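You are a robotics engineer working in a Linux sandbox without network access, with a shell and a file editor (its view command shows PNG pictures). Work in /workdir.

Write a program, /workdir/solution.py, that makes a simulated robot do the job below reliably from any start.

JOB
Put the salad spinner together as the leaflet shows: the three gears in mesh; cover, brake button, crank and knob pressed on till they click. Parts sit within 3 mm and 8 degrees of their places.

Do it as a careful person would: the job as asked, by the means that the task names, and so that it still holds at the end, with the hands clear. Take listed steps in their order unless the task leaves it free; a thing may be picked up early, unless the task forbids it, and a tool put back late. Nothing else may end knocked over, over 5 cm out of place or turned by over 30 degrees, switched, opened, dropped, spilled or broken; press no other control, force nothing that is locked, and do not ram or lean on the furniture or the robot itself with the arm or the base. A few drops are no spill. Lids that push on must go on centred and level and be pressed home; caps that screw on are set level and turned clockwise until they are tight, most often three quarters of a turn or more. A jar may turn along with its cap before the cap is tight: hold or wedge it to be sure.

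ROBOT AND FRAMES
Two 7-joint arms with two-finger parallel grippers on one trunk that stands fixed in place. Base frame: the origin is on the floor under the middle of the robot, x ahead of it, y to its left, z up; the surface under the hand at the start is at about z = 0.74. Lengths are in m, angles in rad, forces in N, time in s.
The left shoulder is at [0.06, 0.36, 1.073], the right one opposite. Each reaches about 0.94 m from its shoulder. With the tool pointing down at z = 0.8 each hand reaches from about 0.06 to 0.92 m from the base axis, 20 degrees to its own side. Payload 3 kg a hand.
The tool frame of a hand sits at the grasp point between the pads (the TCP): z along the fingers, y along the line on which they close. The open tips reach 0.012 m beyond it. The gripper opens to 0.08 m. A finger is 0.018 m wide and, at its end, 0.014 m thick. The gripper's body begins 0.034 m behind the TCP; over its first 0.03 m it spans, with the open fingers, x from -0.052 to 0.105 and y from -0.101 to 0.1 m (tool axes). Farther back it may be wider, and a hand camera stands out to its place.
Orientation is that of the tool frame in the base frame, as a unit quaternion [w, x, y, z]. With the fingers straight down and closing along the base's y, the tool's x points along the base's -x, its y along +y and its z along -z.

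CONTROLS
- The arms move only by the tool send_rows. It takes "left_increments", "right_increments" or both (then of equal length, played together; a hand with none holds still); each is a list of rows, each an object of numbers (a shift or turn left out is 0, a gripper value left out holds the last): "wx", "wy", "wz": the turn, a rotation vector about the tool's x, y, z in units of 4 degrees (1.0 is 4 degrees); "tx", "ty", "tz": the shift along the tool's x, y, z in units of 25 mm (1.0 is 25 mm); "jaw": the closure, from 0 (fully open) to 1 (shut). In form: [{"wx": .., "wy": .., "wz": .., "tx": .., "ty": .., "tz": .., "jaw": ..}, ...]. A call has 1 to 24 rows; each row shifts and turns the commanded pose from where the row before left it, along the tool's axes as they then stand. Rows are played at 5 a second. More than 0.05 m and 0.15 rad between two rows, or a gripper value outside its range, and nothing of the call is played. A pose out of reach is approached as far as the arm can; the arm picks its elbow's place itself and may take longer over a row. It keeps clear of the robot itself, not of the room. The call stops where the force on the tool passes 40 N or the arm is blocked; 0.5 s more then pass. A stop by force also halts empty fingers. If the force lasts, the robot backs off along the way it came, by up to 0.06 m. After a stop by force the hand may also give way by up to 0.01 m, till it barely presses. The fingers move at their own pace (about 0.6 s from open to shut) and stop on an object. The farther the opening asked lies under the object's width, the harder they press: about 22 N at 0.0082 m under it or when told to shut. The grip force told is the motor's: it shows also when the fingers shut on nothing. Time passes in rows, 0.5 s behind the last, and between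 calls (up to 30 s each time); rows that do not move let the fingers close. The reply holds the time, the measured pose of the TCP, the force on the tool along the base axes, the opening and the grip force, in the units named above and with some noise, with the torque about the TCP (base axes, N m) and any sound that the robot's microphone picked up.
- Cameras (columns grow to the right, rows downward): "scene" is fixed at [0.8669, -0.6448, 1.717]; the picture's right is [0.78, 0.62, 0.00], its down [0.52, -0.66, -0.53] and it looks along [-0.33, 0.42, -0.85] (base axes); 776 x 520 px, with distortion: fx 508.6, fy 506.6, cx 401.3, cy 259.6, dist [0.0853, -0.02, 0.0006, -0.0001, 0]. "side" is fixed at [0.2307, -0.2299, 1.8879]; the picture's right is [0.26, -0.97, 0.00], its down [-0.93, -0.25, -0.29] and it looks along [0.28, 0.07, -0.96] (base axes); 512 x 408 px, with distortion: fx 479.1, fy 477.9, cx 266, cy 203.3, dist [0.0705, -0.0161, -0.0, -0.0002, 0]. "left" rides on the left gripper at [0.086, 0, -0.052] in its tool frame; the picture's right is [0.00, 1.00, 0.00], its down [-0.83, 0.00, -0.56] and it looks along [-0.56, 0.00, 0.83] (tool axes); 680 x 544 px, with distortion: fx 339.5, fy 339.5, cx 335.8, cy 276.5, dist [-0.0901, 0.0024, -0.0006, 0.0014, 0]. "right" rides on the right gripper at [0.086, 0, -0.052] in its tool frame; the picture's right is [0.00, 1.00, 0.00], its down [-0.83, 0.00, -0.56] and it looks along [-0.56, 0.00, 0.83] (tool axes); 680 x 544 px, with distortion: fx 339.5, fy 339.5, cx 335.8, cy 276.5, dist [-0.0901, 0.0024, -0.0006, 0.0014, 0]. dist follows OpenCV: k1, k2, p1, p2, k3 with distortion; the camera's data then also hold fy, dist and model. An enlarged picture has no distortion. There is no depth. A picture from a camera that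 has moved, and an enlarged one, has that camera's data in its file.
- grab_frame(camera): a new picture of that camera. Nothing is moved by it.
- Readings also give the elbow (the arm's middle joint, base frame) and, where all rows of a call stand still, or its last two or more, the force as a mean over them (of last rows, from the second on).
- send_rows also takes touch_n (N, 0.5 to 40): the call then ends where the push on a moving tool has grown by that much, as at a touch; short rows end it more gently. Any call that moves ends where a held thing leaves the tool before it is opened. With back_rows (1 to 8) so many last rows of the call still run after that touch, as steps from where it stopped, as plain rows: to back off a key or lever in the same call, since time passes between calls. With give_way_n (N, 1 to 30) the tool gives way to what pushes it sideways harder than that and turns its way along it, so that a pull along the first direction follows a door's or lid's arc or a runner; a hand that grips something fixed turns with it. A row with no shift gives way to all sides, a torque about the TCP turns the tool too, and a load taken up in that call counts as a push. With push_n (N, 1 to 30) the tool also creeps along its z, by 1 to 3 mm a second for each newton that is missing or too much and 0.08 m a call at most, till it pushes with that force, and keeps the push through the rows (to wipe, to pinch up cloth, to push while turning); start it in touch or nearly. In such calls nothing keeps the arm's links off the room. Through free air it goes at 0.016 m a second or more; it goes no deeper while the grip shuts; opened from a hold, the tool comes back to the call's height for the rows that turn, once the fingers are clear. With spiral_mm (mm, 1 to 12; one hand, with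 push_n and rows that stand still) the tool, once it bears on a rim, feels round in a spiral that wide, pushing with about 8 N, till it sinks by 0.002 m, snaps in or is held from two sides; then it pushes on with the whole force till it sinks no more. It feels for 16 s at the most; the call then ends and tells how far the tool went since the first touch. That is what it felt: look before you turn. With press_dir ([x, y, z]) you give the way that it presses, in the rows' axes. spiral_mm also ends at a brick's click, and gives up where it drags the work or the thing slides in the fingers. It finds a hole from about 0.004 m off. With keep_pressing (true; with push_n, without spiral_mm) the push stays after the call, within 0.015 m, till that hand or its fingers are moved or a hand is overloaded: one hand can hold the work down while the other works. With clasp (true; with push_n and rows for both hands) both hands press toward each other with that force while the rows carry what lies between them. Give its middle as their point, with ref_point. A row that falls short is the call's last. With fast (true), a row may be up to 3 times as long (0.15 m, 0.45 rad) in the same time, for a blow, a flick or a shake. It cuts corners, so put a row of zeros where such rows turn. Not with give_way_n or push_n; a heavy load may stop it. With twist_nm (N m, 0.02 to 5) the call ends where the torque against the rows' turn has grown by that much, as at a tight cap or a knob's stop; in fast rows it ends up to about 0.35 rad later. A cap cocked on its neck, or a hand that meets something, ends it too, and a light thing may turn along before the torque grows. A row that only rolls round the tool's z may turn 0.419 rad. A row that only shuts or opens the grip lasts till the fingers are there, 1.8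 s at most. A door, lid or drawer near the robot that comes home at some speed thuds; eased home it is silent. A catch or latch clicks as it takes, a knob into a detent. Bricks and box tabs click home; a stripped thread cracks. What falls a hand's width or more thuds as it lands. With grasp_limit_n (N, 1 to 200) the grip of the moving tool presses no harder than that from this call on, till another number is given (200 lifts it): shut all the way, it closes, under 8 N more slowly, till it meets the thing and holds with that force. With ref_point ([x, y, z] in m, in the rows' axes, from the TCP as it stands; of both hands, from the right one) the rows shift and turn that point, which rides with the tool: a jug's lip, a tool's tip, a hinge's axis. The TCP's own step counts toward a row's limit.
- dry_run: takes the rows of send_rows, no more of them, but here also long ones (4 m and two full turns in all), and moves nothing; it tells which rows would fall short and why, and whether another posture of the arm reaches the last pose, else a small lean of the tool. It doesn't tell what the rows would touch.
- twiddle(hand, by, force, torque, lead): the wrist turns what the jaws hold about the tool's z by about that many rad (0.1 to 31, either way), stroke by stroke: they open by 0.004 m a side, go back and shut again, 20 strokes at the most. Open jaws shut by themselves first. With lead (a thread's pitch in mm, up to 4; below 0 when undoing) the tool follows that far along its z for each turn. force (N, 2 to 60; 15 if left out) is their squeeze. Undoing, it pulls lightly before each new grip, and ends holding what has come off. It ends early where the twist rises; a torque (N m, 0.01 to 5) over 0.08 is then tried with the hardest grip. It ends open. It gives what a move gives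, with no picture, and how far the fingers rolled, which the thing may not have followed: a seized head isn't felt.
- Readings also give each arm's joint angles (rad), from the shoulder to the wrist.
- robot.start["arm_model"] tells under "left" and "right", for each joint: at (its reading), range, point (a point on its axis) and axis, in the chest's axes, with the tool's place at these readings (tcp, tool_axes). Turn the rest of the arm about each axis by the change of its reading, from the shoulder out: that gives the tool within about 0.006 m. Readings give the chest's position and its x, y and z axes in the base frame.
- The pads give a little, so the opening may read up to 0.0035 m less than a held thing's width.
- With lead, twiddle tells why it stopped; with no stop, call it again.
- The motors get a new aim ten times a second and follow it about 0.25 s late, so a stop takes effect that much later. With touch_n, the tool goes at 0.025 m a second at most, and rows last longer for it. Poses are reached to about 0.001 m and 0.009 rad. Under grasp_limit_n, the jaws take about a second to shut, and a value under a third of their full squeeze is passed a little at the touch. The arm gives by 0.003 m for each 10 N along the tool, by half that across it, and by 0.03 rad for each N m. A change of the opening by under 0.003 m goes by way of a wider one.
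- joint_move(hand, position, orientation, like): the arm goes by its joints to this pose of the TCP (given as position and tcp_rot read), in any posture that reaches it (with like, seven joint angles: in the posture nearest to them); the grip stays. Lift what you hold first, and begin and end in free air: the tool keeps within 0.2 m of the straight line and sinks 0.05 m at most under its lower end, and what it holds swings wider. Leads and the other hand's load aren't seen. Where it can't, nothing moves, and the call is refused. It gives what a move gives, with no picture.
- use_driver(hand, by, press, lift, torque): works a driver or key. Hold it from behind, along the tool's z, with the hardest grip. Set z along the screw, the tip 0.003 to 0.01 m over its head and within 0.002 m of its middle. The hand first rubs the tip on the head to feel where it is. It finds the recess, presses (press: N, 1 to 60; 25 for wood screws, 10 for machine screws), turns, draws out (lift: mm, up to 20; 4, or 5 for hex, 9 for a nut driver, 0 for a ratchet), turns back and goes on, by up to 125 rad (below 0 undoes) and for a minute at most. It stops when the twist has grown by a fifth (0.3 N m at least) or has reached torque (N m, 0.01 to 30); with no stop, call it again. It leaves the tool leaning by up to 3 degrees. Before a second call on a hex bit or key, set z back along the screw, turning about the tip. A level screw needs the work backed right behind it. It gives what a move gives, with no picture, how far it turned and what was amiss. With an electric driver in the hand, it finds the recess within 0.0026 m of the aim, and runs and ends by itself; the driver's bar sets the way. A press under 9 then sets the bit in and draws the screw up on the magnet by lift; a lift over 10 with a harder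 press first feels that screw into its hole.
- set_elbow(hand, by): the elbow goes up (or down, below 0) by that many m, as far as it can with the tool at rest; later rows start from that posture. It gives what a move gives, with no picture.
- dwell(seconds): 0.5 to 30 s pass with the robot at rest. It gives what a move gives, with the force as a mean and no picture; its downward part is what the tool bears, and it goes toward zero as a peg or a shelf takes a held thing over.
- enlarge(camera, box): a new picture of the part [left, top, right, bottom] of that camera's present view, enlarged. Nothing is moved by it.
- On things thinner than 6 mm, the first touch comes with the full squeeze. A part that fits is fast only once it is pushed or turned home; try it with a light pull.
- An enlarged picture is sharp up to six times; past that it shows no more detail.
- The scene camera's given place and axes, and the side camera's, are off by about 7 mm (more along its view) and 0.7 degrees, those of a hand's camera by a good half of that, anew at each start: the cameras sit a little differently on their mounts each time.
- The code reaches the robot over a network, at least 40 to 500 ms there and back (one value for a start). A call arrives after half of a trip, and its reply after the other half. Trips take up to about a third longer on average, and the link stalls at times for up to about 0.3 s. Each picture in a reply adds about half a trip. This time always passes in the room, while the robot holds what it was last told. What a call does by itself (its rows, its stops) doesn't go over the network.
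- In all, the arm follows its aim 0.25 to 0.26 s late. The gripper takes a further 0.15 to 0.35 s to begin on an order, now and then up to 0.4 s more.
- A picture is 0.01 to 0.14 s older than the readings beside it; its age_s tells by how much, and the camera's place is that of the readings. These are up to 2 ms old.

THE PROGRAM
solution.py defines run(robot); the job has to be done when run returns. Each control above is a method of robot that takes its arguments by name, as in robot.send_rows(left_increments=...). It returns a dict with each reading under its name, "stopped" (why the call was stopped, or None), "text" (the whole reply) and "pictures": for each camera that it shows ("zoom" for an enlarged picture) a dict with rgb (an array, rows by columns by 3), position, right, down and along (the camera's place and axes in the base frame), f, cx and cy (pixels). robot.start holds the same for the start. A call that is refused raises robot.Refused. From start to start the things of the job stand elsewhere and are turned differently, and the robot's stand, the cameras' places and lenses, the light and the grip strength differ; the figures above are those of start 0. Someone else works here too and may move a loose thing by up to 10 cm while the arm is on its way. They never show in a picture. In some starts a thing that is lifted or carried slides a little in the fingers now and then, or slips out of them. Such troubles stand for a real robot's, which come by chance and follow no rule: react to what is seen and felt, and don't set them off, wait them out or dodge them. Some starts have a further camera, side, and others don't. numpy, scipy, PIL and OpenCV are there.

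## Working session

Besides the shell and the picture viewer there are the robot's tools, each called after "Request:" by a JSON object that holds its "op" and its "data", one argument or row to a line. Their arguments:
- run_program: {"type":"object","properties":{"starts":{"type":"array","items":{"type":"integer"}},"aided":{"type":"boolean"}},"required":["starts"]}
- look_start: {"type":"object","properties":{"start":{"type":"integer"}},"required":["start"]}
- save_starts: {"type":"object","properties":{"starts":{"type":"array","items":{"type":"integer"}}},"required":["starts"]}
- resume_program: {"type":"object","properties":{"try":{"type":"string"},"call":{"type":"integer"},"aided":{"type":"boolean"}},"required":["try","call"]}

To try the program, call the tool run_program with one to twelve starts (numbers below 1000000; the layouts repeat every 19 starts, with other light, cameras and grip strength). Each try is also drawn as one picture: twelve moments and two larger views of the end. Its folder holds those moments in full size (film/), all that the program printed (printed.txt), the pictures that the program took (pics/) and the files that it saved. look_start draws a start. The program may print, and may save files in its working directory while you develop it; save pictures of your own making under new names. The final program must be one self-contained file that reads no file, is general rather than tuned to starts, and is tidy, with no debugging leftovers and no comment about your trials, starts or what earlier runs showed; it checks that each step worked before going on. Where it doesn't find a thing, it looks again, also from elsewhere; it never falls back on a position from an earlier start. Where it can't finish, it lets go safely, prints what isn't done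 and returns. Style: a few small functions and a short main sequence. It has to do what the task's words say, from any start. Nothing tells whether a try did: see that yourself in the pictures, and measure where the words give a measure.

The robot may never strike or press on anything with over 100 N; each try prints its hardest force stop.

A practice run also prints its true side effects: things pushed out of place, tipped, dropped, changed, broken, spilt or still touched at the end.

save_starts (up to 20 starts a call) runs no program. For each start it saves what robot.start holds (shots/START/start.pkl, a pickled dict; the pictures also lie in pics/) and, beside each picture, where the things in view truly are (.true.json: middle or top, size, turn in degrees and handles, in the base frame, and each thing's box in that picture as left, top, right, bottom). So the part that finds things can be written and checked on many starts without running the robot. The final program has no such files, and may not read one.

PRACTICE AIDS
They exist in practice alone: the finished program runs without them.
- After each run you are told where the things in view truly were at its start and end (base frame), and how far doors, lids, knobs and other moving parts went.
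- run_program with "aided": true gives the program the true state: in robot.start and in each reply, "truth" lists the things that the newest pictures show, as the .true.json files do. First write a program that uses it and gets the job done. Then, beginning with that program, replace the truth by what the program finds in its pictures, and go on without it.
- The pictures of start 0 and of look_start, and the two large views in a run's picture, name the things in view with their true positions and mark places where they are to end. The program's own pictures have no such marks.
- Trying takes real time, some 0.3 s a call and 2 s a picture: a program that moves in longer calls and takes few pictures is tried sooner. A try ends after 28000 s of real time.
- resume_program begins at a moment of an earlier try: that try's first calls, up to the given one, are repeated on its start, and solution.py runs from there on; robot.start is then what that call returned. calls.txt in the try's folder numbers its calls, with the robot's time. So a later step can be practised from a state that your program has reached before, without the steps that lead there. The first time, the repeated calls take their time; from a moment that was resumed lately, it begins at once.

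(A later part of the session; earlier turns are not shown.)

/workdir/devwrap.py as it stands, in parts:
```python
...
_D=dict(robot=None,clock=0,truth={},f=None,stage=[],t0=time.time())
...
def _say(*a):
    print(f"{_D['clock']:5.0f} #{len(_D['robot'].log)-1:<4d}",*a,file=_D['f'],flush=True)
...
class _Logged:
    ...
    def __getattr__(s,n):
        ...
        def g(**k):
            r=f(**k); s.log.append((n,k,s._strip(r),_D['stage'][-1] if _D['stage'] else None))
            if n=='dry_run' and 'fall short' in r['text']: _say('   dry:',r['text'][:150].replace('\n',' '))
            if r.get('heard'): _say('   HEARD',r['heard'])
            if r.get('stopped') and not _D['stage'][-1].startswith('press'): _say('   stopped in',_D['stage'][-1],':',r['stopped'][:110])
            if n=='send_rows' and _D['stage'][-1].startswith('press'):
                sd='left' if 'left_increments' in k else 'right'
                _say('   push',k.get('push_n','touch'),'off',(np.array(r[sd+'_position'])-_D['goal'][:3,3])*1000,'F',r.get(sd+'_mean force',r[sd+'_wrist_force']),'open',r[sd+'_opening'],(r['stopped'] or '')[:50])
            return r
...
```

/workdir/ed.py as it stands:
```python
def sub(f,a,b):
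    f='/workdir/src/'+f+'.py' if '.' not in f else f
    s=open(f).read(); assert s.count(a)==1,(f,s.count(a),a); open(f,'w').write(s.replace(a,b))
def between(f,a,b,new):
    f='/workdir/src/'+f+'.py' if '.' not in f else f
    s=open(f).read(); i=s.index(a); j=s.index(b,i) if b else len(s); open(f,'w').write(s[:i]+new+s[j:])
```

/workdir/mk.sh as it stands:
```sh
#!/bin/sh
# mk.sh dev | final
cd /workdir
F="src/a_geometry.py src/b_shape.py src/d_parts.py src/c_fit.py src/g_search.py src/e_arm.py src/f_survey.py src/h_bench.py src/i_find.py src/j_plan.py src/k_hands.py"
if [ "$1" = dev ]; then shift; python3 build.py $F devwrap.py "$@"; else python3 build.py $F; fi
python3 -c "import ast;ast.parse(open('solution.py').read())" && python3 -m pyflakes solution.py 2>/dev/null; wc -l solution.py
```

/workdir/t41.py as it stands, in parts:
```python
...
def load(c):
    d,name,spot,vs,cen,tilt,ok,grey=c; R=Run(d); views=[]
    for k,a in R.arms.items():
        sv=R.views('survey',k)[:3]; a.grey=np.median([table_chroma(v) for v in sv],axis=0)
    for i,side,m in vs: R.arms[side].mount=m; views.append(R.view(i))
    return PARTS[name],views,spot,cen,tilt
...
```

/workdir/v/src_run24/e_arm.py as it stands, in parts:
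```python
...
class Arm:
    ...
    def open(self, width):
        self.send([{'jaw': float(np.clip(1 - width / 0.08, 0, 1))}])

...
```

```bash
cd /workdir && ./mk.sh final && awk 'length>120' solution.py | wc -l && grep -nE "open\(['\"]|pickle|truth|_D\[|start [0-9]|run [0-9]|trial|debug" solution.py; grep -n "#" solution.py | grep -v -- "-----" | cut -c1-170; cp solution.py v/sol_run25.py
```

```text
1559 solution.py
0
20:TABLE, BOARD = 0.74, 0.012  # height of the table, thickness of the boards on it
246:    marks: list  # its look from afar: patches (hue, radius, height) and rings (None, radius, height)
247:    turns: range = (0,)  # turns to try in a search
248:    twins: list = (np.eye(4),)  # poses in which it looks nearly the same
249:    most_tilt: float = 180  # the largest tilt to try in a search
251:    base: object = None  # the part that it sits on,
252:    seat: tuple = (0, 0, 0)  # where on it,
253:    fits: range = range(0, 360, 30)  # and with which turns
254:    mate: tuple = None  # the part that sets its turn: (part, ratio of their turns, step at which that repeats)
255:    sink: float = 12  # how far it slides on
256:    clicks: tuple = None  # where to press it, if it clicks on
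338:SURE, FAIR, SEEN = 0.46, 0.42, 0.33  # shares of a model's edges that a good, a fair and a passable fit find
340:        'wood': (-50, 24, 0.11)}  # angle, tolerance and least strength of the chroma
545:TILTS = 0, 10, 20, 33, 48, 90, 180, 27, 15, 40, 62, 55, 76, 105, 120, 135, 150, 165  # the commonest first
581:MOUNT = pose((0.086, 0, -0.052), (0, -34.21 * DEG, 0)) @ spin(90 * DEG)  # the camera in the tool frame
582:PAD = 3.5 * MM  # the pads' middle lies so far beyond the TCP
883:        self.poses = {}  # of the parts whose places are known
884:        self.hints = {}  # where parts were last
887:        self.mishaps = []  # the tool's poses in holds that came to nothing
981:SURVEYS = (((0.38, 0.2, 0, 72), (0.66, 0.3, 0, 65), (0.44, 0.5, 0, 76)),  # the left camera's x, y, heading, elevation
1167:        return  # it hides the rest
1180:    tool: np.ndarray  # the tool's pose in the part's frame
1182:    rough: bool = False  # it only serves to get the part out of a tight place
1239:        usable = lean < 31 * DEG and aside < 0.02 and dip < 0.2  # a camera that dips more sees the part edge on
1423:        hidden_turn = 30 * attempt if part is DISC else 0  # the disc's hexagon socket does not show from above
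1431:        if home or arm.opening < width - 3 * MM:  # then the fingers have slid off it
1492:            with contextlib.suppress(Setback, Stuck):  # it is looked for again when its turn comes
```

Request:
{"op": "run_program", "data": {
  "starts": [1014,1015,1016,1017,1018,1019,1020,1021,1022,1023,1024,1025]
}}

```text
start 1014: the program ran to its end; ended at 793 s after 468 calls; force stops 0; side effects: none; picture: runs/025_start1014/film.png
truly, at the start (base frame, m): spinner bowl middle [0.595, -0.037, 0.784], turned -84.0 degrees; spinner basket middle [0.622, 0.355, 0.786], turned 158.0 degrees; drive disc middle [0.638, 0.155, 0.775], turned -90.0 degrees; spinner lid middle [0.618, -0.243, 0.768], turned -90.0 degrees; small gear middle [0.398, 0.277, 0.744], turned -169.0 degrees; idler gear middle [0.413, 0.173, 0.745], turned 43.0 degrees; large gear middle [0.447, -0.052, 0.76], turned 23.0 degrees; gear cover middle [0.548, -0.516, 0.766], turned -177.0 degrees; brake button middle [0.395, -0.234, 0.751], turned 142.0 degrees; spinner crank middle [0.453, -0.355, 0.765], turned -60.0 degrees; spinner knob middle [0.594, -0.412, 0.766], turned -28.0 degrees; prep board middle [0.576, -0.321, 0.746], turned -90.0 degrees; prep board middle [0.588, 0.245, 0.746], turned -90.0 degrees
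truly, at the end (base frame, m): spinner bowl middle [0.595, -0.037, 0.784], turned -85.0 degrees; spinner basket middle [0.595, -0.037, 0.782], turned 147.0 degrees; drive disc middle [0.595, -0.037, 0.829], turned -92.0 degrees; spinner lid middle [0.596, -0.037, 0.838], turned -92.0 degrees; small gear middle [0.595, -0.037, 0.847], turned -95.0 degrees; idler gear middle [0.614, -0.053, 0.847], turned 40.0 degrees; large gear middle [0.594, -0.082, 0.863], turned -8.0 degrees; gear cover middle [0.595, -0.065, 0.851], turned -92.0 degrees; brake button middle [0.597, 0.017, 0.843], turned 140.0 degrees; spinner crank middle [0.596, -0.064, 0.884], turned 82.0 degrees; spinner knob middle [0.599, -0.045, 0.892], turned -32.0 degrees
The salad spinner is put together.

start 1015: the program ran to its end; ended at 1317 s after 567 calls; force stops 0; side effects: none; picture: runs/025_start1015/film.png
truly, at the start (base frame, m): spinner bowl middle [0.68, -0.045, 0.784], turned -90.0 degrees; spinner basket middle [0.777, 0.325, 0.786], turned 88.0 degrees; drive disc middle [0.747, 0.14, 0.775], turned -170.0 degrees; spinner lid middle [0.726, -0.243, 0.768], turned -90.0 degrees; small gear middle [0.561, 0.265, 0.756], turned 70.0 degrees; idler gear middle [0.547, -0.098, 0.745], turned 97.0 degrees; large gear middle [0.568, 0.41, 0.769], turned 168.0 degrees; gear cover middle [0.812, -0.475, 0.768], turned 102.0 degrees; brake button middle [0.501, -0.271, 0.751], turned -88.0 degrees; spinner crank middle [0.54, -0.263, 0.753], turned -82.0 degrees; spinner knob middle [0.66, -0.395, 0.766], turned 127.0 degrees; prep board middle [0.684, 0.231, 0.746], turned -90.0 degrees; prep board middle [0.684, -0.321, 0.746], turned -90.0 degrees; spinner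 leaflet middle [0.985, -0.099, 0.873], turned -83.0 degrees
truly, at the end (base frame, m): spinner bowl middle [0.68, -0.045, 0.784], turned -90.0 degrees; spinner basket middle [0.68, -0.046, 0.782], turned 92.0 degrees; drive disc middle [0.68, -0.045, 0.829], turned -148.0 degrees; spinner lid middle [0.681, -0.045, 0.838], turned -60.0 degrees; small gear middle [0.68, -0.045, 0.847], turned 122.0 degrees; idler gear middle [0.705, -0.049, 0.847], turned -180.0 degrees; large gear middle [0.704, -0.084, 0.863], turned -152.0 degrees; gear cover middle [0.695, -0.069, 0.851], turned -60.0 degrees; brake button middle [0.653, 0.002, 0.843], turned -27.0 degrees; spinner crank middle [0.695, -0.068, 0.884], turned 118.0 degrees; spinner knob middle [0.686, -0.051, 0.892], turned 129.0 degrees
The salad spinner is put together.

start 1016: the program ran to its end; ended at 843 s after 475 calls; force stops 1, the hardest at 40 N; side effects: none; picture: runs/025_start1016/film.png
truly, at the start (base frame, m): spinner bowl middle [0.72, -0.15, 0.784], turned 2.0 degrees; spinner basket middle [0.828, 0.236, 0.784], turned -151.0 degrees; drive disc middle [0.763, 0.049, 0.775], turned 90.0 degrees; spinner lid middle [0.726, -0.343, 0.768], turned -90.0 degrees; small gear middle [0.671, 0.267, 0.756], turned 176.0 degrees; idler gear middle [0.511, 0.136, 0.745], turned -60.0 degrees; large gear middle [0.527, 0.004, 0.766], turned -89.0 degrees; gear cover middle [0.768, -0.615, 0.767], turned -78.0 degrees; brake button middle [0.633, -0.623, 0.751], turned -26.0 degrees; spinner crank middle [0.515, -0.336, 0.753], turned 161.0 degrees; spinner knob middle [0.506, -0.253, 0.754], turned 125.0 degrees; prep board middle [0.684, -0.421, 0.746], turned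 -90.0 degrees; prep board middle [0.684, 0.131, 0.746], turned -90.0 degrees
truly, at the end (base frame, m): spinner bowl middle [0.719, -0.151, 0.784], turned 2.0 degrees; spinner basket middle [0.719, -0.151, 0.782], turned -180.0 degrees; drive disc middle [0.719, -0.151, 0.829], turned 120.0 degrees; spinner lid middle [0.719, -0.151, 0.838], turned -63.0 degrees; small gear middle [0.719, -0.151, 0.847], turned 123.0 degrees; idler gear middle [0.743, -0.157, 0.847], turned -73.0 degrees; large gear middle [0.74, -0.191, 0.863], turned -59.0 degrees; gear cover middle [0.732, -0.176, 0.851], turned -64.0 degrees; brake button middle [0.695, -0.103, 0.843], turned -1.0 degrees; spinner crank middle [0.731, -0.175, 0.884], turned 121.0 degrees; spinner knob middle [0.721, -0.159, 0.892], turned 134.0 degrees
The salad spinner is put together.

start 1017: the program ran to its end; ended at 1215 s after 598 calls; force stops 0; side effects: none; picture: runs/025_start1017/film.png
truly, at the start (base frame, m): spinner bowl middle [0.641, 0.002, 0.784], turned -93.0 degrees; spinner basket middle [0.722, 0.464, 0.784], turned -90.0 degrees; drive disc middle [0.623, 0.189, 0.775], turned 88.0 degrees; spinner lid middle [0.679, -0.254, 0.768], turned -89.0 degrees; small gear middle [0.497, 0.123, 0.752], turned -70.0 degrees; idler gear middle [0.447, 0.242, 0.745], turned 144.0 degrees; large gear middle [0.478, 0.378, 0.766], turned -170.0 degrees; gear cover middle [0.678, -0.473, 0.766], turned -10.0 degrees; brake button middle [0.459, -0.046, 0.751], turned 92.0 degrees; spinner crank middle [0.514, -0.471, 0.753], turned 86.0 degrees; spinner knob middle [0.468, -0.37, 0.752], turned -89.0 degrees; prep board middle [0.634, -0.271, 0.746], turned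 -90.0 degrees; prep board middle [0.634, 0.281, 0.746], turned -90.0 degrees
truly, at the end (base frame, m): spinner bowl middle [0.642, 0.002, 0.784], turned -93.0 degrees; spinner basket middle [0.642, 0.003, 0.782], turned -90.0 degrees; drive disc middle [0.642, 0.002, 0.829], turned 146.0 degrees; spinner lid middle [0.642, 0.002, 0.838], turned -122.0 degrees; small gear middle [0.642, 0.002, 0.847], turned 58.0 degrees; idler gear middle [0.65, -0.022, 0.847], turned 147.0 degrees; large gear middle [0.618, -0.036, 0.863], turned 149.0 degrees; gear cover middle [0.627, -0.022, 0.851], turned -123.0 degrees; brake button middle [0.671, 0.047, 0.843], turned 86.0 degrees; spinner crank middle [0.627, -0.02, 0.884], turned 59.0 degrees; spinner knob middle [0.637, -0.004, 0.892], turned -81.0 degrees
small gear: it slipped out of the fingers
large gear: it slipped out of the fingers
The salad spinner is put together.

start 1018: the program ran to its end; ended at 1267 s after 630 calls; force stops 0; side effects: spinner knob on the floor; picture: runs/025_start1018/film.png
truly, at the start (base frame, m): spinner bowl middle [0.689, -0.045, 0.784], turned -90.0 degrees; spinner basket middle [0.809, 0.36, 0.786], turned 42.0 degrees; drive disc middle [0.728, 0.141, 0.775], turned 11.0 degrees; spinner lid middle [0.726, -0.243, 0.768], turned -90.0 degrees; small gear middle [0.583, 0.279, 0.756], turned 54.0 degrees; idler gear middle [0.547, 0.139, 0.751], turned -108.0 degrees; large gear middle [0.596, 0.434, 0.76], turned -28.0 degrees; gear cover middle [0.702, -0.431, 0.771], turned -81.0 degrees; brake button middle [0.472, -0.192, 0.75], turned 80.0 degrees; spinner crank middle [0.534, -0.271, 0.76], turned 166.0 degrees; spinner knob middle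 [0.53, -0.47, 0.754], turned -118.0 degrees; prep board middle [0.684, -0.321, 0.746], turned -90.0 degrees; prep board middle [0.695, 0.236, 0.746], turned -93.0 degrees
truly, at the end (base frame, m): spinner bowl middle [0.69, -0.045, 0.784], turned -89.0 degrees; spinner basket middle [0.69, -0.044, 0.782], turned 31.0 degrees; drive disc middle [0.69, -0.044, 0.829], turned 32.0 degrees; spinner lid middle [0.69, -0.043, 0.838], turned -59.0 degrees; small gear middle [0.689, -0.044, 0.847], turned 125.0 degrees; idler gear middle [0.714, -0.047, 0.847], turned -123.0 degrees; large gear middle [0.713, -0.083, 0.862], turned -57.0 degrees; gear cover middle [0.704, -0.068, 0.851], turned -59.0 degrees; brake button middle [0.662, 0.003, 0.843], turned 155.0 degrees; spinner crank middle [0.704, -0.068, 0.884], turned 122.0 degrees; spinner knob middle [0.321, -0.39, 0.012], turned 148.0 degrees
small gear: it slipped out of the fingers
knob: it slipped out of the fingers
Stopped because the knob is nowhere to be seen. Not fitted: knob.

start 1019: the program ran to its end; ended at 1014 s after 454 calls; force stops 0; side effects: none; picture: runs/025_start1019/film.png
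truly, at the start (base frame, m): spinner bowl middle [0.486, -0.033, 0.784], turned -85.0 degrees; spinner basket middle [0.422, 0.481, 0.78], turned 31.0 degrees; drive disc middle [0.505, 0.249, 0.775], turned -104.0 degrees; spinner lid middle [0.521, -0.244, 0.768], turned -89.0 degrees; small gear middle [0.696, 0.267, 0.744], turned -86.0 degrees; idler gear middle [0.294, 0.182, 0.745], turned 50.0 degrees; large gear middle [0.334, -0.074, 0.76], turned 67.0 degrees; gear cover middle [0.558, -0.464, 0.771], turned -134.0 degrees; brake button middle [0.365, -0.306, 0.763], turned 36.0 degrees; spinner crank middle [0.302, -0.195, 0.753], turned -146.0 degrees; spinner knob middle [0.362, -0.476, 0.766], turned -90.0 degrees; prep board middle [0.48, -0.322, 0.746], turned -89.0 degrees; prep board middle [0.472, 0.263, 0.746], turned -92.0 degrees; spinner leaflet middle [0.763, -0.004, 0.873], turned -98.0 degrees
truly, at the end (base frame, m): spinner bowl middle [0.486, -0.033, 0.784], turned -85.0 degrees; spinner basket middle [0.485, -0.033, 0.782], turned 29.0 degrees; drive disc middle [0.485, -0.033, 0.829], turned -91.0 degrees; spinner lid middle [0.486, -0.033, 0.838], turned -89.0 degrees; small gear middle [0.486, -0.033, 0.847], turned -94.0 degrees; idler gear middle [0.505, -0.048, 0.847], turned 66.0 degrees; large gear middle [0.487, -0.078, 0.863], turned 89.0 degrees; gear cover middle [0.486, -0.061, 0.851], turned -89.0 degrees; brake button middle [0.484, 0.021, 0.843], turned 36.0 degrees; spinner crank middle [0.488, -0.06, 0.884], turned 89.0 degrees; spinner knob middle [0.489, -0.04, 0.892], turned -90.0 degrees
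The salad spinner is put together.

start 1020: the program ran to its end; ended at 751 s after 444 calls; force stops 0; side effects: none; picture: runs/025_start1020/film.png
truly, at the start (base frame, m): spinner bowl middle [0.677, -0.005, 0.784], turned -96.0 degrees; spinner basket middle [0.824, 0.377, 0.786], turned -11.0 degrees; drive disc middle [0.654, 0.2, 0.775], turned -178.0 degrees; spinner lid middle [0.719, -0.235, 0.768], turned 103.0 degrees; small gear middle [0.501, 0.328, 0.744], turned 156.0 degrees; idler gear middle [0.691, 0.442, 0.757], turned -71.0 degrees; large gear middle [0.572, 0.428, 0.772], turned 123.0 degrees; gear cover middle [0.584, -0.499, 0.766], turned -43.0 degrees; brake button middle [0.529, 0.11, 0.751], turned 70.0 degrees; spinner crank middle [0.502, 0.053, 0.753], turned 77.0 degrees; spinner knob middle [0.802, -0.378, 0.766], turned -17.0 degrees; prep board middle [0.7, 0.277, 0.746], turned -88.0 degrees; prep board middle [0.674, -0.287, 0.746], turned -91.0 degrees; spinner leaflet middle [0.988, -0.049, 0.873], turned -80.0 degrees
truly, at the end (base frame, m): spinner bowl middle [0.676, -0.005, 0.784], turned -95.0 degrees; spinner basket middle [0.676, -0.005, 0.782], turned 1.0 degrees; drive disc middle [0.676, -0.005, 0.829], turned 178.0 degrees; spinner lid middle [0.676, -0.005, 0.838], turned -91.0 degrees; small gear middle [0.676, -0.005, 0.847], turned 87.0 degrees; idler gear middle [0.695, -0.021, 0.847], turned -54.0 degrees; large gear middle [0.675, -0.05, 0.863], turned 87.0 degrees; gear cover middle [0.676, -0.033, 0.851], turned -92.0 degrees; brake button middle [0.677, 0.049, 0.843], turned 66.0 degrees; spinner crank middle [0.676, -0.032, 0.884], turned 87.0 degrees; spinner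 knob middle [0.677, -0.013, 0.892], turned -24.0 degrees
The salad spinner is put together.

start 1021: the program ran to its end; ended at 774 s after 457 calls; force stops 0; side effects: none; picture: runs/025_start1021/film.png
truly, at the start (base frame, m): spinner bowl middle [0.526, -0.143, 0.784], turned -89.0 degrees; spinner basket middle [0.618, 0.289, 0.786], turned 176.0 degrees; drive disc middle [0.584, 0.041, 0.775], turned -90.0 degrees; spinner lid middle [0.531, -0.344, 0.768], turned -172.0 degrees; small gear middle [0.348, -0.002, 0.744], turned 171.0 degrees; idler gear middle [0.408, -0.015, 0.757], turned -50.0 degrees; large gear middle [0.364, 0.174, 0.76], turned -89.0 degrees; gear cover middle [0.686, -0.517, 0.768], turned -18.0 degrees; brake button middle [0.676, -0.175, 0.751], turned 156.0 degrees; spinner crank middle [0.376, -0.322, 0.759], turned 172.0 degrees; spinner knob middle [0.386, -0.564, 0.754], turned -108.0 degrees; prep board middle [0.534, -0.421, 0.746], turned -90.0 degrees; prep board middle [0.534, 0.131, 0.746], turned -90.0 degrees; spinner leaflet middle [0.814, -0.066, 0.873], turned -94.0 degrees
truly, at the end (base frame, m): spinner bowl middle [0.526, -0.144, 0.784], turned -89.0 degrees; spinner basket middle [0.527, -0.144, 0.782], turned -180.0 degrees; drive disc middle [0.527, -0.144, 0.829], turned -62.0 degrees; spinner lid middle [0.527, -0.144, 0.838], turned -60.0 degrees; small gear middle [0.526, -0.144, 0.847], turned 118.0 degrees; idler gear middle [0.551, -0.148, 0.847], turned 1.0 degrees; large gear middle [0.55, -0.183, 0.863], turned -62.0 degrees; gear cover middle [0.541, -0.168, 0.851], turned -60.0 degrees; brake button middle [0.5, -0.097, 0.843], turned -84.0 degrees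; spinner crank middle [0.541, -0.167, 0.884], turned 118.0 degrees; spinner knob middle [0.532, -0.15, 0.892], turned -106.0 degrees; prep board middle [0.534, -0.421, 0.746], turned -90.0 degrees
The salad spinner is put together.

start 1022: the program ran to its end; ended at 819 s after 460 calls; force stops 0; side effects: none; picture: runs/025_start1022/film.png
truly, at the start (base frame, m): spinner bowl middle [0.583, -0.148, 0.784], turned -87.0 degrees; spinner basket middle [0.655, 0.275, 0.786], turned 17.0 degrees; drive disc middle [0.634, 0.041, 0.775], turned -90.0 degrees; spinner lid middle [0.626, -0.343, 0.768], turned -90.0 degrees; small gear middle [0.404, 0.136, 0.744], turned 74.0 degrees; idler gear middle [0.48, 0.242, 0.757], turned 51.0 degrees; large gear middle [0.41, -0.135, 0.76], turned -97.0 degrees; gear cover middle [0.496, -0.621, 0.767], turned -94.0 degrees; brake button middle [0.427, -0.457, 0.751], turned -31.0 degrees; spinner crank middle [0.441, -0.295, 0.761], turned -172.0 degrees; spinner knob middle [0.511, -0.474, 0.766], turned 12.0 degrees; prep board middle [0.584, -0.421, 0.746], turned -90.0 degrees; prep board middle [0.584, 0.131, 0.746], turned -90.0 degrees; spinner leaflet middle [0.879, -0.198, 0.873], turned -83.0 degrees
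truly, at the end (base frame, m): spinner bowl middle [0.583, -0.148, 0.784], turned -87.0 degrees; spinner basket middle [0.583, -0.148, 0.782], turned 1.0 degrees; drive disc middle [0.583, -0.148, 0.829], turned -120.0 degrees; spinner lid middle [0.583, -0.148, 0.838], turned -121.0 degrees; small gear middle [0.582, -0.147, 0.847], turned 59.0 degrees; idler gear middle [0.591, -0.171, 0.847], turned 57.0 degrees; large gear middle [0.56, -0.187, 0.863], turned -120.0 degrees; gear cover middle [0.568, -0.172, 0.851], turned -121.0 degrees; brake button middle [0.61, -0.101, 0.843], turned -3.0 degrees; spinner crank middle [0.569, -0.171, 0.884], turned 60.0 degrees; spinner knob middle [0.578, -0.154, 0.892], turned 11.0 degrees; prep board middle [0.584, -0.421, 0.746], turned -90.0 degrees
The salad spinner is put together.

start 1023: the program ran to its end; ended at 1024 s after 553 calls; force stops 0; side effects: none; picture: runs/025_start1023/film.png
truly, at the start (base frame, m): spinner bowl middle [0.687, 0.058, 0.784], turned -90.0 degrees; spinner basket middle [0.553, 0.237, 0.786], turned 179.0 degrees; drive disc middle [0.726, 0.254, 0.775], turned -87.0 degrees; spinner lid middle [0.727, -0.148, 0.768], turned -94.0 degrees; small gear middle [0.677, 0.45, 0.756], turned 165.0 degrees; idler gear middle [0.659, 0.395, 0.757], turned 17.0 degrees; large gear middle [0.552, 0.026, 0.76], turned -54.0 degrees; gear cover middle [0.554, -0.175, 0.771], turned 63.0 degrees; brake button middle [0.506, -0.369, 0.751], turned 176.0 degrees; spinner crank middle [0.832, -0.351, 0.753], turned 134.0 degrees; spinner knob middle [0.642, -0.384, 0.766], turned 127.0 degrees; prep board middle [0.68, -0.223, 0.746], turned -94.0 degrees; prep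 board middle [0.672, 0.341, 0.746], turned -87.0 degrees
truly, at the end (base frame, m): spinner bowl middle [0.775, 0.071, 0.784], turned -96.0 degrees; spinner basket middle [0.775, 0.071, 0.782], turned 176.0 degrees; drive disc middle [0.775, 0.071, 0.829], turned -63.0 degrees; spinner lid middle [0.775, 0.071, 0.838], turned -62.0 degrees; small gear middle [0.775, 0.072, 0.847], turned 119.0 degrees; idler gear middle [0.799, 0.066, 0.847], turned 25.0 degrees; large gear middle [0.796, 0.032, 0.863], turned -57.0 degrees; gear cover middle [0.788, 0.047, 0.851], turned -62.0 degrees; brake button middle [0.75, 0.119, 0.843], turned -65.0 degrees; spinner crank middle [0.786, 0.047, 0.884], turned 123.0 degrees; spinner knob middle [0.776, 0.063, 0.892], turned -173.0 degrees
lid: the way was blocked
The salad spinner is put together.

start 1024: the program ran to its end; ended at 802 s after 463 calls; force stops 0; side effects: none; picture: runs/025_start1024/film.png
truly, at the start (base frame, m): spinner bowl middle [0.631, 0.1, 0.784], turned -92.0 degrees; spinner basket middle [0.742, 0.534, 0.786], turned -58.0 degrees; drive disc middle [0.684, 0.291, 0.775], turned -90.0 degrees; spinner lid middle [0.676, -0.093, 0.768], turned -90.0 degrees; small gear middle [0.461, 0.326, 0.744], turned -160.0 degrees; idler gear middle [0.54, 0.291, 0.757], turned -158.0 degrees; large gear middle [0.452, 0.199, 0.76], turned -112.0 degrees; gear cover middle [0.658, -0.273, 0.771], turned 22.0 degrees; brake button middle [0.462, -0.055, 0.751], turned 30.0 degrees; spinner crank middle [0.788, -0.297, 0.759], turned -39.0 degrees; spinner knob middle [0.568, -0.368, 0.754], turned 87.0 degrees; prep board middle [0.634, -0.171, 0.746], turned -90.0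 degrees; prep board middle [0.634, 0.381, 0.746], turned -90.0 degrees
truly, at the end (base frame, m): spinner bowl middle [0.63, 0.099, 0.784], turned -91.0 degrees; spinner basket middle [0.631, 0.098, 0.782], turned -59.0 degrees; drive disc middle [0.631, 0.098, 0.829], turned -62.0 degrees; spinner lid middle [0.631, 0.098, 0.838], turned -59.0 degrees; small gear middle [0.631, 0.098, 0.847], turned 117.0 degrees; idler gear middle [0.655, 0.094, 0.847], turned -146.0 degrees; large gear middle [0.655, 0.06, 0.863], turned -150.0 degrees; gear cover middle [0.645, 0.074, 0.851], turned -59.0 degrees; brake button middle [0.603, 0.144, 0.843], turned 25.0 degrees; spinner crank middle [0.646, 0.076, 0.884], turned 120.0 degrees; spinner knob middle [0.636, 0.092, 0.892], turned 88.0 degrees
The salad spinner is put together.

start 1025: the program ran to its end; ended at 927 s after 521 calls; force stops 0; side effects: none; picture: runs/025_start1025/film.png
truly, at the start (base frame, m): spinner bowl middle [0.535, -0.091, 0.784], turned -93.0 degrees; spinner basket middle [0.601, 0.351, 0.786], turned 151.0 degrees; drive disc middle [0.576, 0.095, 0.775], turned -91.0 degrees; spinner lid middle [0.576, -0.293, 0.768], turned -90.0 degrees; small gear middle [0.465, 0.278, 0.756], turned -125.0 degrees; idler gear middle [0.368, -0.081, 0.745], turned 109.0 degrees; large gear middle [0.344, -0.155, 0.76], turned 131.0 degrees; gear cover middle [0.679, -0.472, 0.769], turned 73.0 degrees; brake button middle [0.371, -0.462, 0.751], turned 152.0 degrees; spinner crank middle [0.529, -0.565, 0.753], turned 162.0 degrees; spinner knob middle [0.39, -0.351, 0.754], turned -78.0 degrees; prep board middle [0.534, -0.371, 0.746], turned -90.0 degrees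; prep board middle [0.528, 0.186, 0.746], turned -91.0 degrees; spinner leaflet middle [0.803, -0.099, 0.873], turned -93.0 degrees
truly, at the end (base frame, m): spinner bowl middle [0.536, -0.091, 0.784], turned -93.0 degrees; spinner basket middle [0.536, -0.091, 0.782], turned 151.0 degrees; drive disc middle [0.536, -0.09, 0.829], turned -90.0 degrees; spinner lid middle [0.536, -0.091, 0.838], turned -86.0 degrees; small gear middle [0.536, -0.09, 0.847], turned -95.0 degrees; idler gear middle [0.557, -0.105, 0.847], turned 103.0 degrees; large gear middle [0.54, -0.135, 0.863], turned 87.0 degrees; gear cover middle [0.538, -0.119, 0.851], turned -86.0 degrees; brake button middle [0.532, -0.037, 0.843], turned -146.0 degrees; spinner crank middle [0.542, -0.117, 0.884], turned 87.0 degrees; spinner knob middle [0.543, -0.098, 0.892], turned -76.0 degrees
The salad spinner is put together.
```

```bash
cd /workdir; ls runs/025_start1023; head -5 runs/025_start1023/calls.txt | cut -c1-250; grep -n -i -E "passed|40 N|blocked|left the tool" runs/025_start1016/calls.txt runs/025_start1023/calls.txt runs/025_start1018/calls.txt | cut -c1-260 | head
```

```text
calls.txt
film
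film.png
pics
printed.txt
solution.py
1 3.9 s send_rows
2 5.7 s send_rows
3 5.8 s enlarge
4 8.9 s send_rows
5 9.0 s enlarge
```

View /workdir/runs/025_start1023/film.png

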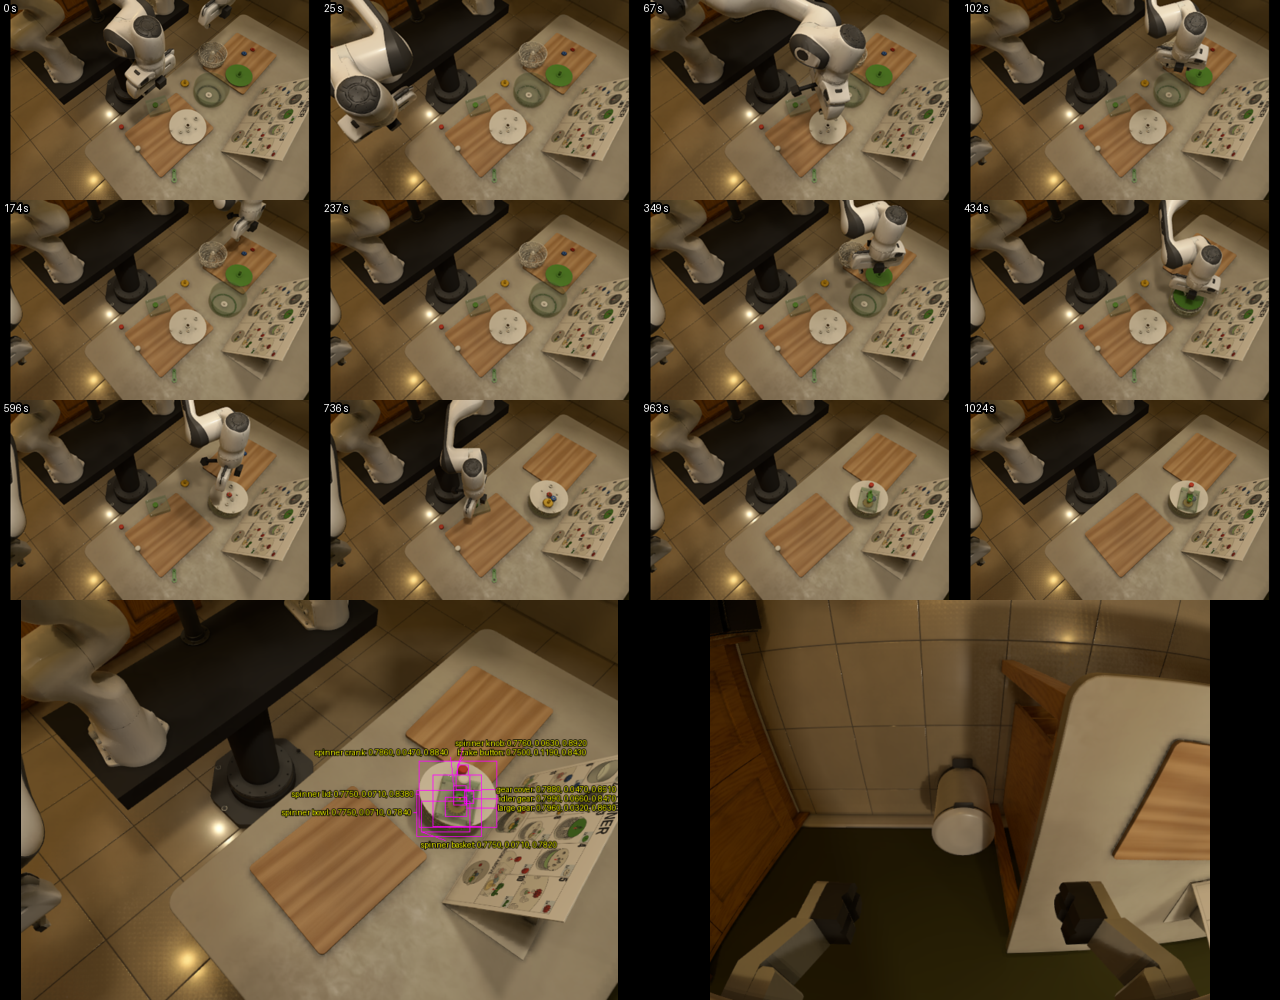

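View /workdir/runs/025_start1018/film.png

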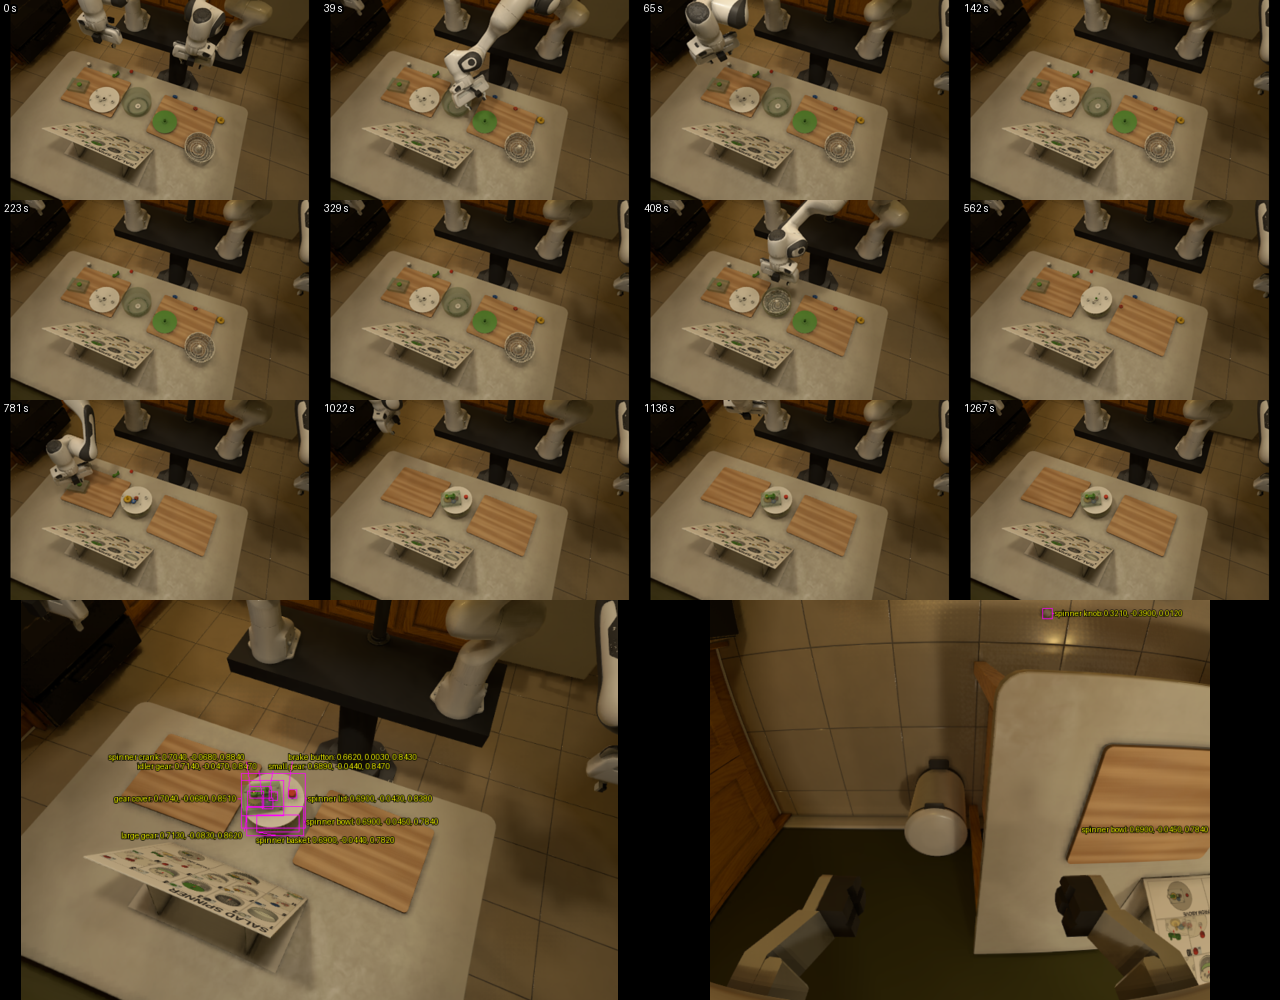

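```bash
cd /workdir && d=runs/025_start1018; awk '$2>930 && $2<1030' $d/calls.txt | tr '\n' ';' | cut -c1-1500; echo; ls $d/pics | wc -l; ls $d/pics | tail -60 | tr '\n' ' '; echo; cat $d/printed.txt; ls $d/film
```

```text
501 930.8 s send_rows;502 931.9 s send_rows;503 934.1 s send_rows;504 935.6 s send_rows;505 936.8 s send_rows;506 940.1 s send_rows;507 941.2 s send_rows;508 943.6 s send_rows;509 945.0 s send_rows;510 945.2 s dry_run;511 947.8 s send_rows;512 947.9 s enlarge;513 948.0 s dry_run;514 951.8 s send_rows;515 951.8 s enlarge;516 959.1 s send_rows;517 963.1 s send_rows;518 963.2 s enlarge;519 966.0 s send_rows;520 966.1 s enlarge;521 968.9 s send_rows;522 969.0 s enlarge;523 971.4 s send_rows;524 975.5 s send_rows;525 975.5 s enlarge;526 978.4 s send_rows;527 978.4 s enlarge;528 982.0 s send_rows;529 982.1 s enlarge;530 984.4 s dry_run;531 987.2 s send_rows;532 987.2 s enlarge;533 987.4 s dry_run;534 992.3 s send_rows;535 992.4 s enlarge;536 1003.1 s dry_run;537 1006.6 s send_rows;538 1006.7 s enlarge;539 1006.9 s dry_run;540 1011.2 s send_rows;541 1011.3 s enlarge;542 1021.8 s dry_run;543 1026.0 s send_rows;544 1026.0 s enlarge;545 1026.2 s dry_run;

288
575_zoom.json 575_zoom.png 577_zoom.json 577_zoom.png 580_zoom.json 580_zoom.png 583_zoom.json 583_zoom.png 586_zoom.json 586_zoom.png 589_zoom.json 589_zoom.png 593_zoom.json 593_zoom.png 596_zoom.json 596_zoom.png 600_zoom.json 600_zoom.png 603_zoom.json 603_zoom.png 609_zoom.json 609_zoom.png 612_zoom.json 612_zoom.png 616_zoom.json 616_zoom.png 619_zoom.json 619_zoom.png 622_zoom.json 622_zoom.png 624_zoom.json 624_zoom.png 626_zoom.json 626_zoom.png 629_zoom.json 629_zoom.png 632_zoom.json 632_zoom.png 634_zoom.json 634_zoom.png 637_zoom.json 637_zoom.png 640_zoom.json 640_zoom.png 645_zoom.json 645_zoom.png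 648_zoom.json 648_zoom.png 664_zoom.json 664_zoom.png 667_zoom.json 667_zoom.png 671_zoom.json 671_zoom.png 674_zoom.json 674_zoom.png 677_zoom.json 677_zoom.png 680_zoom.json 680_zoom.png 
small gear: it slipped out of the fingers
knob: it slipped out of the fingers
Stopped because the knob is nowhere to be seen. Not fitted: knob.
00_0s.png
01_39s.png
02_65s.png
03_142s.png
04_223s.png
05_329s.png
06_408s.png
07_562s.png
08_781s.png
09_1022s.png
10_1136s.png
11_1267s.png
```

```bash
cd /workdir && grep -h -A3 "left the tool" runs/0{19,20,21,22,23,24}_*/trace.txt | grep -E "stopped in" | sed -E 's/.*stopped in ([a-z_]+ [a-z ]+): stopped in row ([0-9]+).*/\1 \2/' | sort | uniq -c | sort -k2 | awk '{$1=$1};1' | tr '\n' ';'; echo; cat exp6.py | head -30
```

```text
1 560 #282 stopped in tuck : stopped in row 17 (left hand): the held thing left the tool; the commanded pose is now the measured one;1 720 #376 stopped in tuck : stopped in row 9 (right hand): the held thing left the tool; the commanded pose is now the measured one;1 881 #408 stopped in tuck : stopped in row 18 (left hand): the held thing left the tool; the commanded pose is now the measured one;1 1638 #796 stopped in tuck : stopped in row 1 (left hand): the held thing left the tool; the commanded pose is now the measured one;1 insert basket 12;1 insert basket 13;2 insert basket 15;1 insert basket 8;3 insert basket 9;1 insert brake button 13;1 insert brake button 19;1 insert brake button 8;1 insert cover 16;1 insert cover 20;1 insert crank 14;1 insert crank 20;1 insert crank 9;1 insert disc 11;1 insert idler gear 12;1 insert idler gear 15;1 insert knob 16;1 insert lid 11;3 insert lid 9;1 insert small gear 10;1 insert small gear 20;1 set_down brake button 11;1 set_down brake button 13;
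# ---- experiment: forced slips in the real sequence
_rng=[None]; _dropped=set(); _tr=Bench.travel; _send=Arm.send
def _travel(s,arm,goal,load=None):
    if _rng[0] is None: _rng[0]=np.random.default_rng(int(abs(_D['robot'].start['pictures']['scene']['position'][0]*1e6)))
    st=_D['stage'][-1]; arm._slip=None
    if load is not None and st.startswith('insert') and st not in _dropped:
        _dropped.add(st)
        if _rng[0].random()<0.35: arm._slip=_rng[0].uniform(.2,1)
    return _tr(s,arm,goal,load)
def _sendx(s,rows,**k):
    u=getattr(s,'_slip',None)
    if u is None: return _send(s,rows,**k)
    s._slip=None; n=max(3,int(u*len(rows))); rows=[dict(r) for r in rows[:n]]
    rows[-2]['jaw']=float(max(0,1-(s.opening+.012)/.08))
    _say('FORCED SLIP',_D['stage'][-1],'u %.2f'%u)
    _send(s,rows); _send(s,[{}]*4); _say('   at',s.tool[:3,3]*1000,'bowl',_D['bench'].hints[BOWL]*1000); s.open(0)
    raise Setback('it slipped out of the fingers (forced)')
Bench.travel=_travel; Arm.send=_sendx
```

```bash
cd /workdir && cat > t59.py <<'EOF'
import pickle,glob,numpy as np
np.set_printoptions(precision=0,suppress=True)
N={'lid':'spinner lid','disc':'drive disc','basket':'spinner basket','cover':'gear cover','knob':'spinner knob','crank':'spinner crank'}
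for f in sorted(glob.glob('runs/0[12]*/log.pkl')):
    if int(f[5:8]) not in (12,19,21,22,23,24): continue
    try: L=pickle.load(open(f,'rb'))
    except Exception: continue
    for i,(n,k,r,st) in enumerate(L):
        if 'left the tool' in str(r.get('stopped')) and st!='tuck':
            sd='left' if 'left_increments' in k else 'right'; p=st.split(' ',1)[1]; p=N.get(p,p)
            rows=k[sd+'_increments']; row=int(str(r['stopped']).split('row ')[1].split()[0])
            P=np.array(r[sd+'_position']); j=i-1
            while sd+'_position' not in L[j][2]: j-=1
            P0=np.array(L[j][2][sd+'_position'])
            end=None; c=0
            for m in range(i+1,len(L)):
                t=[t for t in L[m][2].get('truth',[]) if t['name']==p]
                if t:
                    end=t[0]; c+=1
                    if c>=3: break
            cum=np.cumsum([25*np.linalg.norm([x.get('tx',0),x.get('ty',0),x.get('tz',0)]) for x in rows])
            print(f[5:17],p[-10:].ljust(10),'row %2d/%2d'%(row,len(rows)),'path %3.0f/%3.0f'%(cum[row-1],cum[-1]),'from',P0*1000,'stop',P*1000,'end',end and (np.array(end['centre'])*1000),end and 'd %.0f tilt %.0f'%(1000*np.linalg.norm((np.array(end['centre'])-P)[:2]),end['tilt']),r.get('heard') or '')
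EOF
python3 t59.py; python3 - <<'EOF'
import json,glob
for n in (545,546,547,548,549,550,551,552,553,554,555,556,557,558,559,560,561,562,563,564,565,566,567,568,569,570):
    for f in glob.glob(f'/workdir/runs/025_start1018/pics/{n}_zoom.json'):
        j=json.load(open(f)); print(n,[round(x,3) for x in j['position']],round(j['f']))
EOF
```

```text
012_start15/ pinner lid row  9/15 path 125/297 from [ 625. -344.  775.] stop [ 624. -341.  864.] end [ 623. -343.  768.] d 3 tilt 0 
012_start17/ idler gear row 13/13 path 295/295 from [539. 291. 764.] stop [633. 124. 889.] end [852. 252. 754.] d 254 tilt 123 
012_start28/ gear cover row 15/18 path 433/508 from [ 766. -607.  790.] stop [ 728. -308.  935.] end [ 748. -475.  771.] d 168 tilt 0 
012_start29/ drive disc row  8/14 path 117/276 from [623. 189. 780.] stop [622. 186. 857.] end [622. 188. 775.] d 2 tilt 0 
019_start102 ner basket row 12/17 path 293/452 from [623. 356. 809.] stop [608. 170. 894.] end [621. 338. 786.] d 169 tilt 0 
019_start102 inner knob row 16/18 path 416/450 from [ 593. -412.  772.] stop [ 593. -150.  924.] end [ 595. -296.  766.] d 147 tilt 0 
019_start105 ner basket row 13/19 path 340/540 from [723. 470. 807.] stop [685. 249. 875.] end [710. 409. 786.] d 162 tilt 0 
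019_start105 nner crank row 20/20 path 558/558 from [ 513. -488.  754.] stop [662. -40. 920.] end [ 618. -147.  765.] d 115 tilt 0 thud
021_start209 small gear row 20/20 path 541/541 from [417. 330. 753.] stop [598. -99. 890.] end [561. -10. 744.] d 96 tilt 180 thud
021_start211 small gear row  7/16 path   7/ 17 from [491. -93. 875.] stop [491. -92. 871.] end [496. -18. 836.] d 74 tilt 180 
021_start211 idler gear row 15/19 path 391/499 from [304. 259. 756.] stop [418.  47. 861.] end [333. 170. 745.] d 149 tilt 0 
021_start215 drive disc row 11/14 path 214/279 from [685. 140. 782.] stop [666.  76. 883.] end [683. 142. 775.] d 68 tilt 0 
022_start231 ner basket row  9/18 path 161/468 from [586. 361. 810.] stop [578. 300. 860.] end [582. 363. 786.] d 64 tilt 0 
022_start242 ner basket row  9/19 path 159/503 from [618. 288. 809.] stop [609. 238. 858.] end [622. 288. 786.] d 52 tilt 0 
023_start233 pinner lid row  9/15 path 147/302 from [ 614. -311.  775.] stop [ 615. -297.  868.] end [ 616. -312.  768.] d 15 tilt 0 
023_start242 ner basket row 15/19 path 390/503 from [618. 289. 809.] stop [562.  30. 907.] end [589. 170. 786.] d 143 tilt 0 
023_start243 gear cover row 20/20 path 552/552 from [ 496. -611.  789.] stop [ 588. -169.  950.] end [ 562. -302.  771.] d 136 tilt 0 thud
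023_start243 nner crank row 14/22 path 176/269 from [ 457. -291.  766.] stop [ 514. -250.  892.] end [ 415. -283.  753.] d 104 tilt 0 
024_start231 pinner lid row  9/15 path 127/295 from [ 575. -237.  774.] stop [ 576. -230.  867.] end [ 574. -236.  768.] d 6 tilt 0 
024_start233 ner basket row  9/17 path 171/457 from [699. 288. 809.] stop [692. 251. 858.] end [699. 287. 786.] d 36 tilt 0 
024_start233 ake button row 19/21 path 531/572 from [ 741. -442.  762.] stop [ 633. -156.  930.] end [ 665. -197.  751.] d 52 tilt 180 thud
024_start243 idler gear row 12/14 path 273/306 from [492.  54. 765.] stop [567. -83. 886.] end [501.  38. 757.] d 138 tilt 0 
559 [0.649, -0.129, 1.083] 782
562 [0.559, -0.005, 1.05] 788
566 [0.38, 0.198, 1.168] 261
568 [0.662, 0.3, 1.171] 261
570 [0.44, 0.501, 1.167] 261
```

```bash
cd /workdir && cp -r src v/src_run25 && python3 - <<'EOF'
from ed import *
sub('devwrap.py',"""            if r.get('heard'):""","""            if r.get('stopped') and 'as much as was asked' not in r['stopped'] and 'left the tool' not in r['stopped']: _say('   HARDSTOP',_D['stage'][-1],r['stopped'][:160],{a:(v if not isinstance(v,list) else len(v)) for a,v in k.items()})
            if r.get('heard'):""")
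EOF
./mk.sh dev
```

```text
1654 solution.py
```

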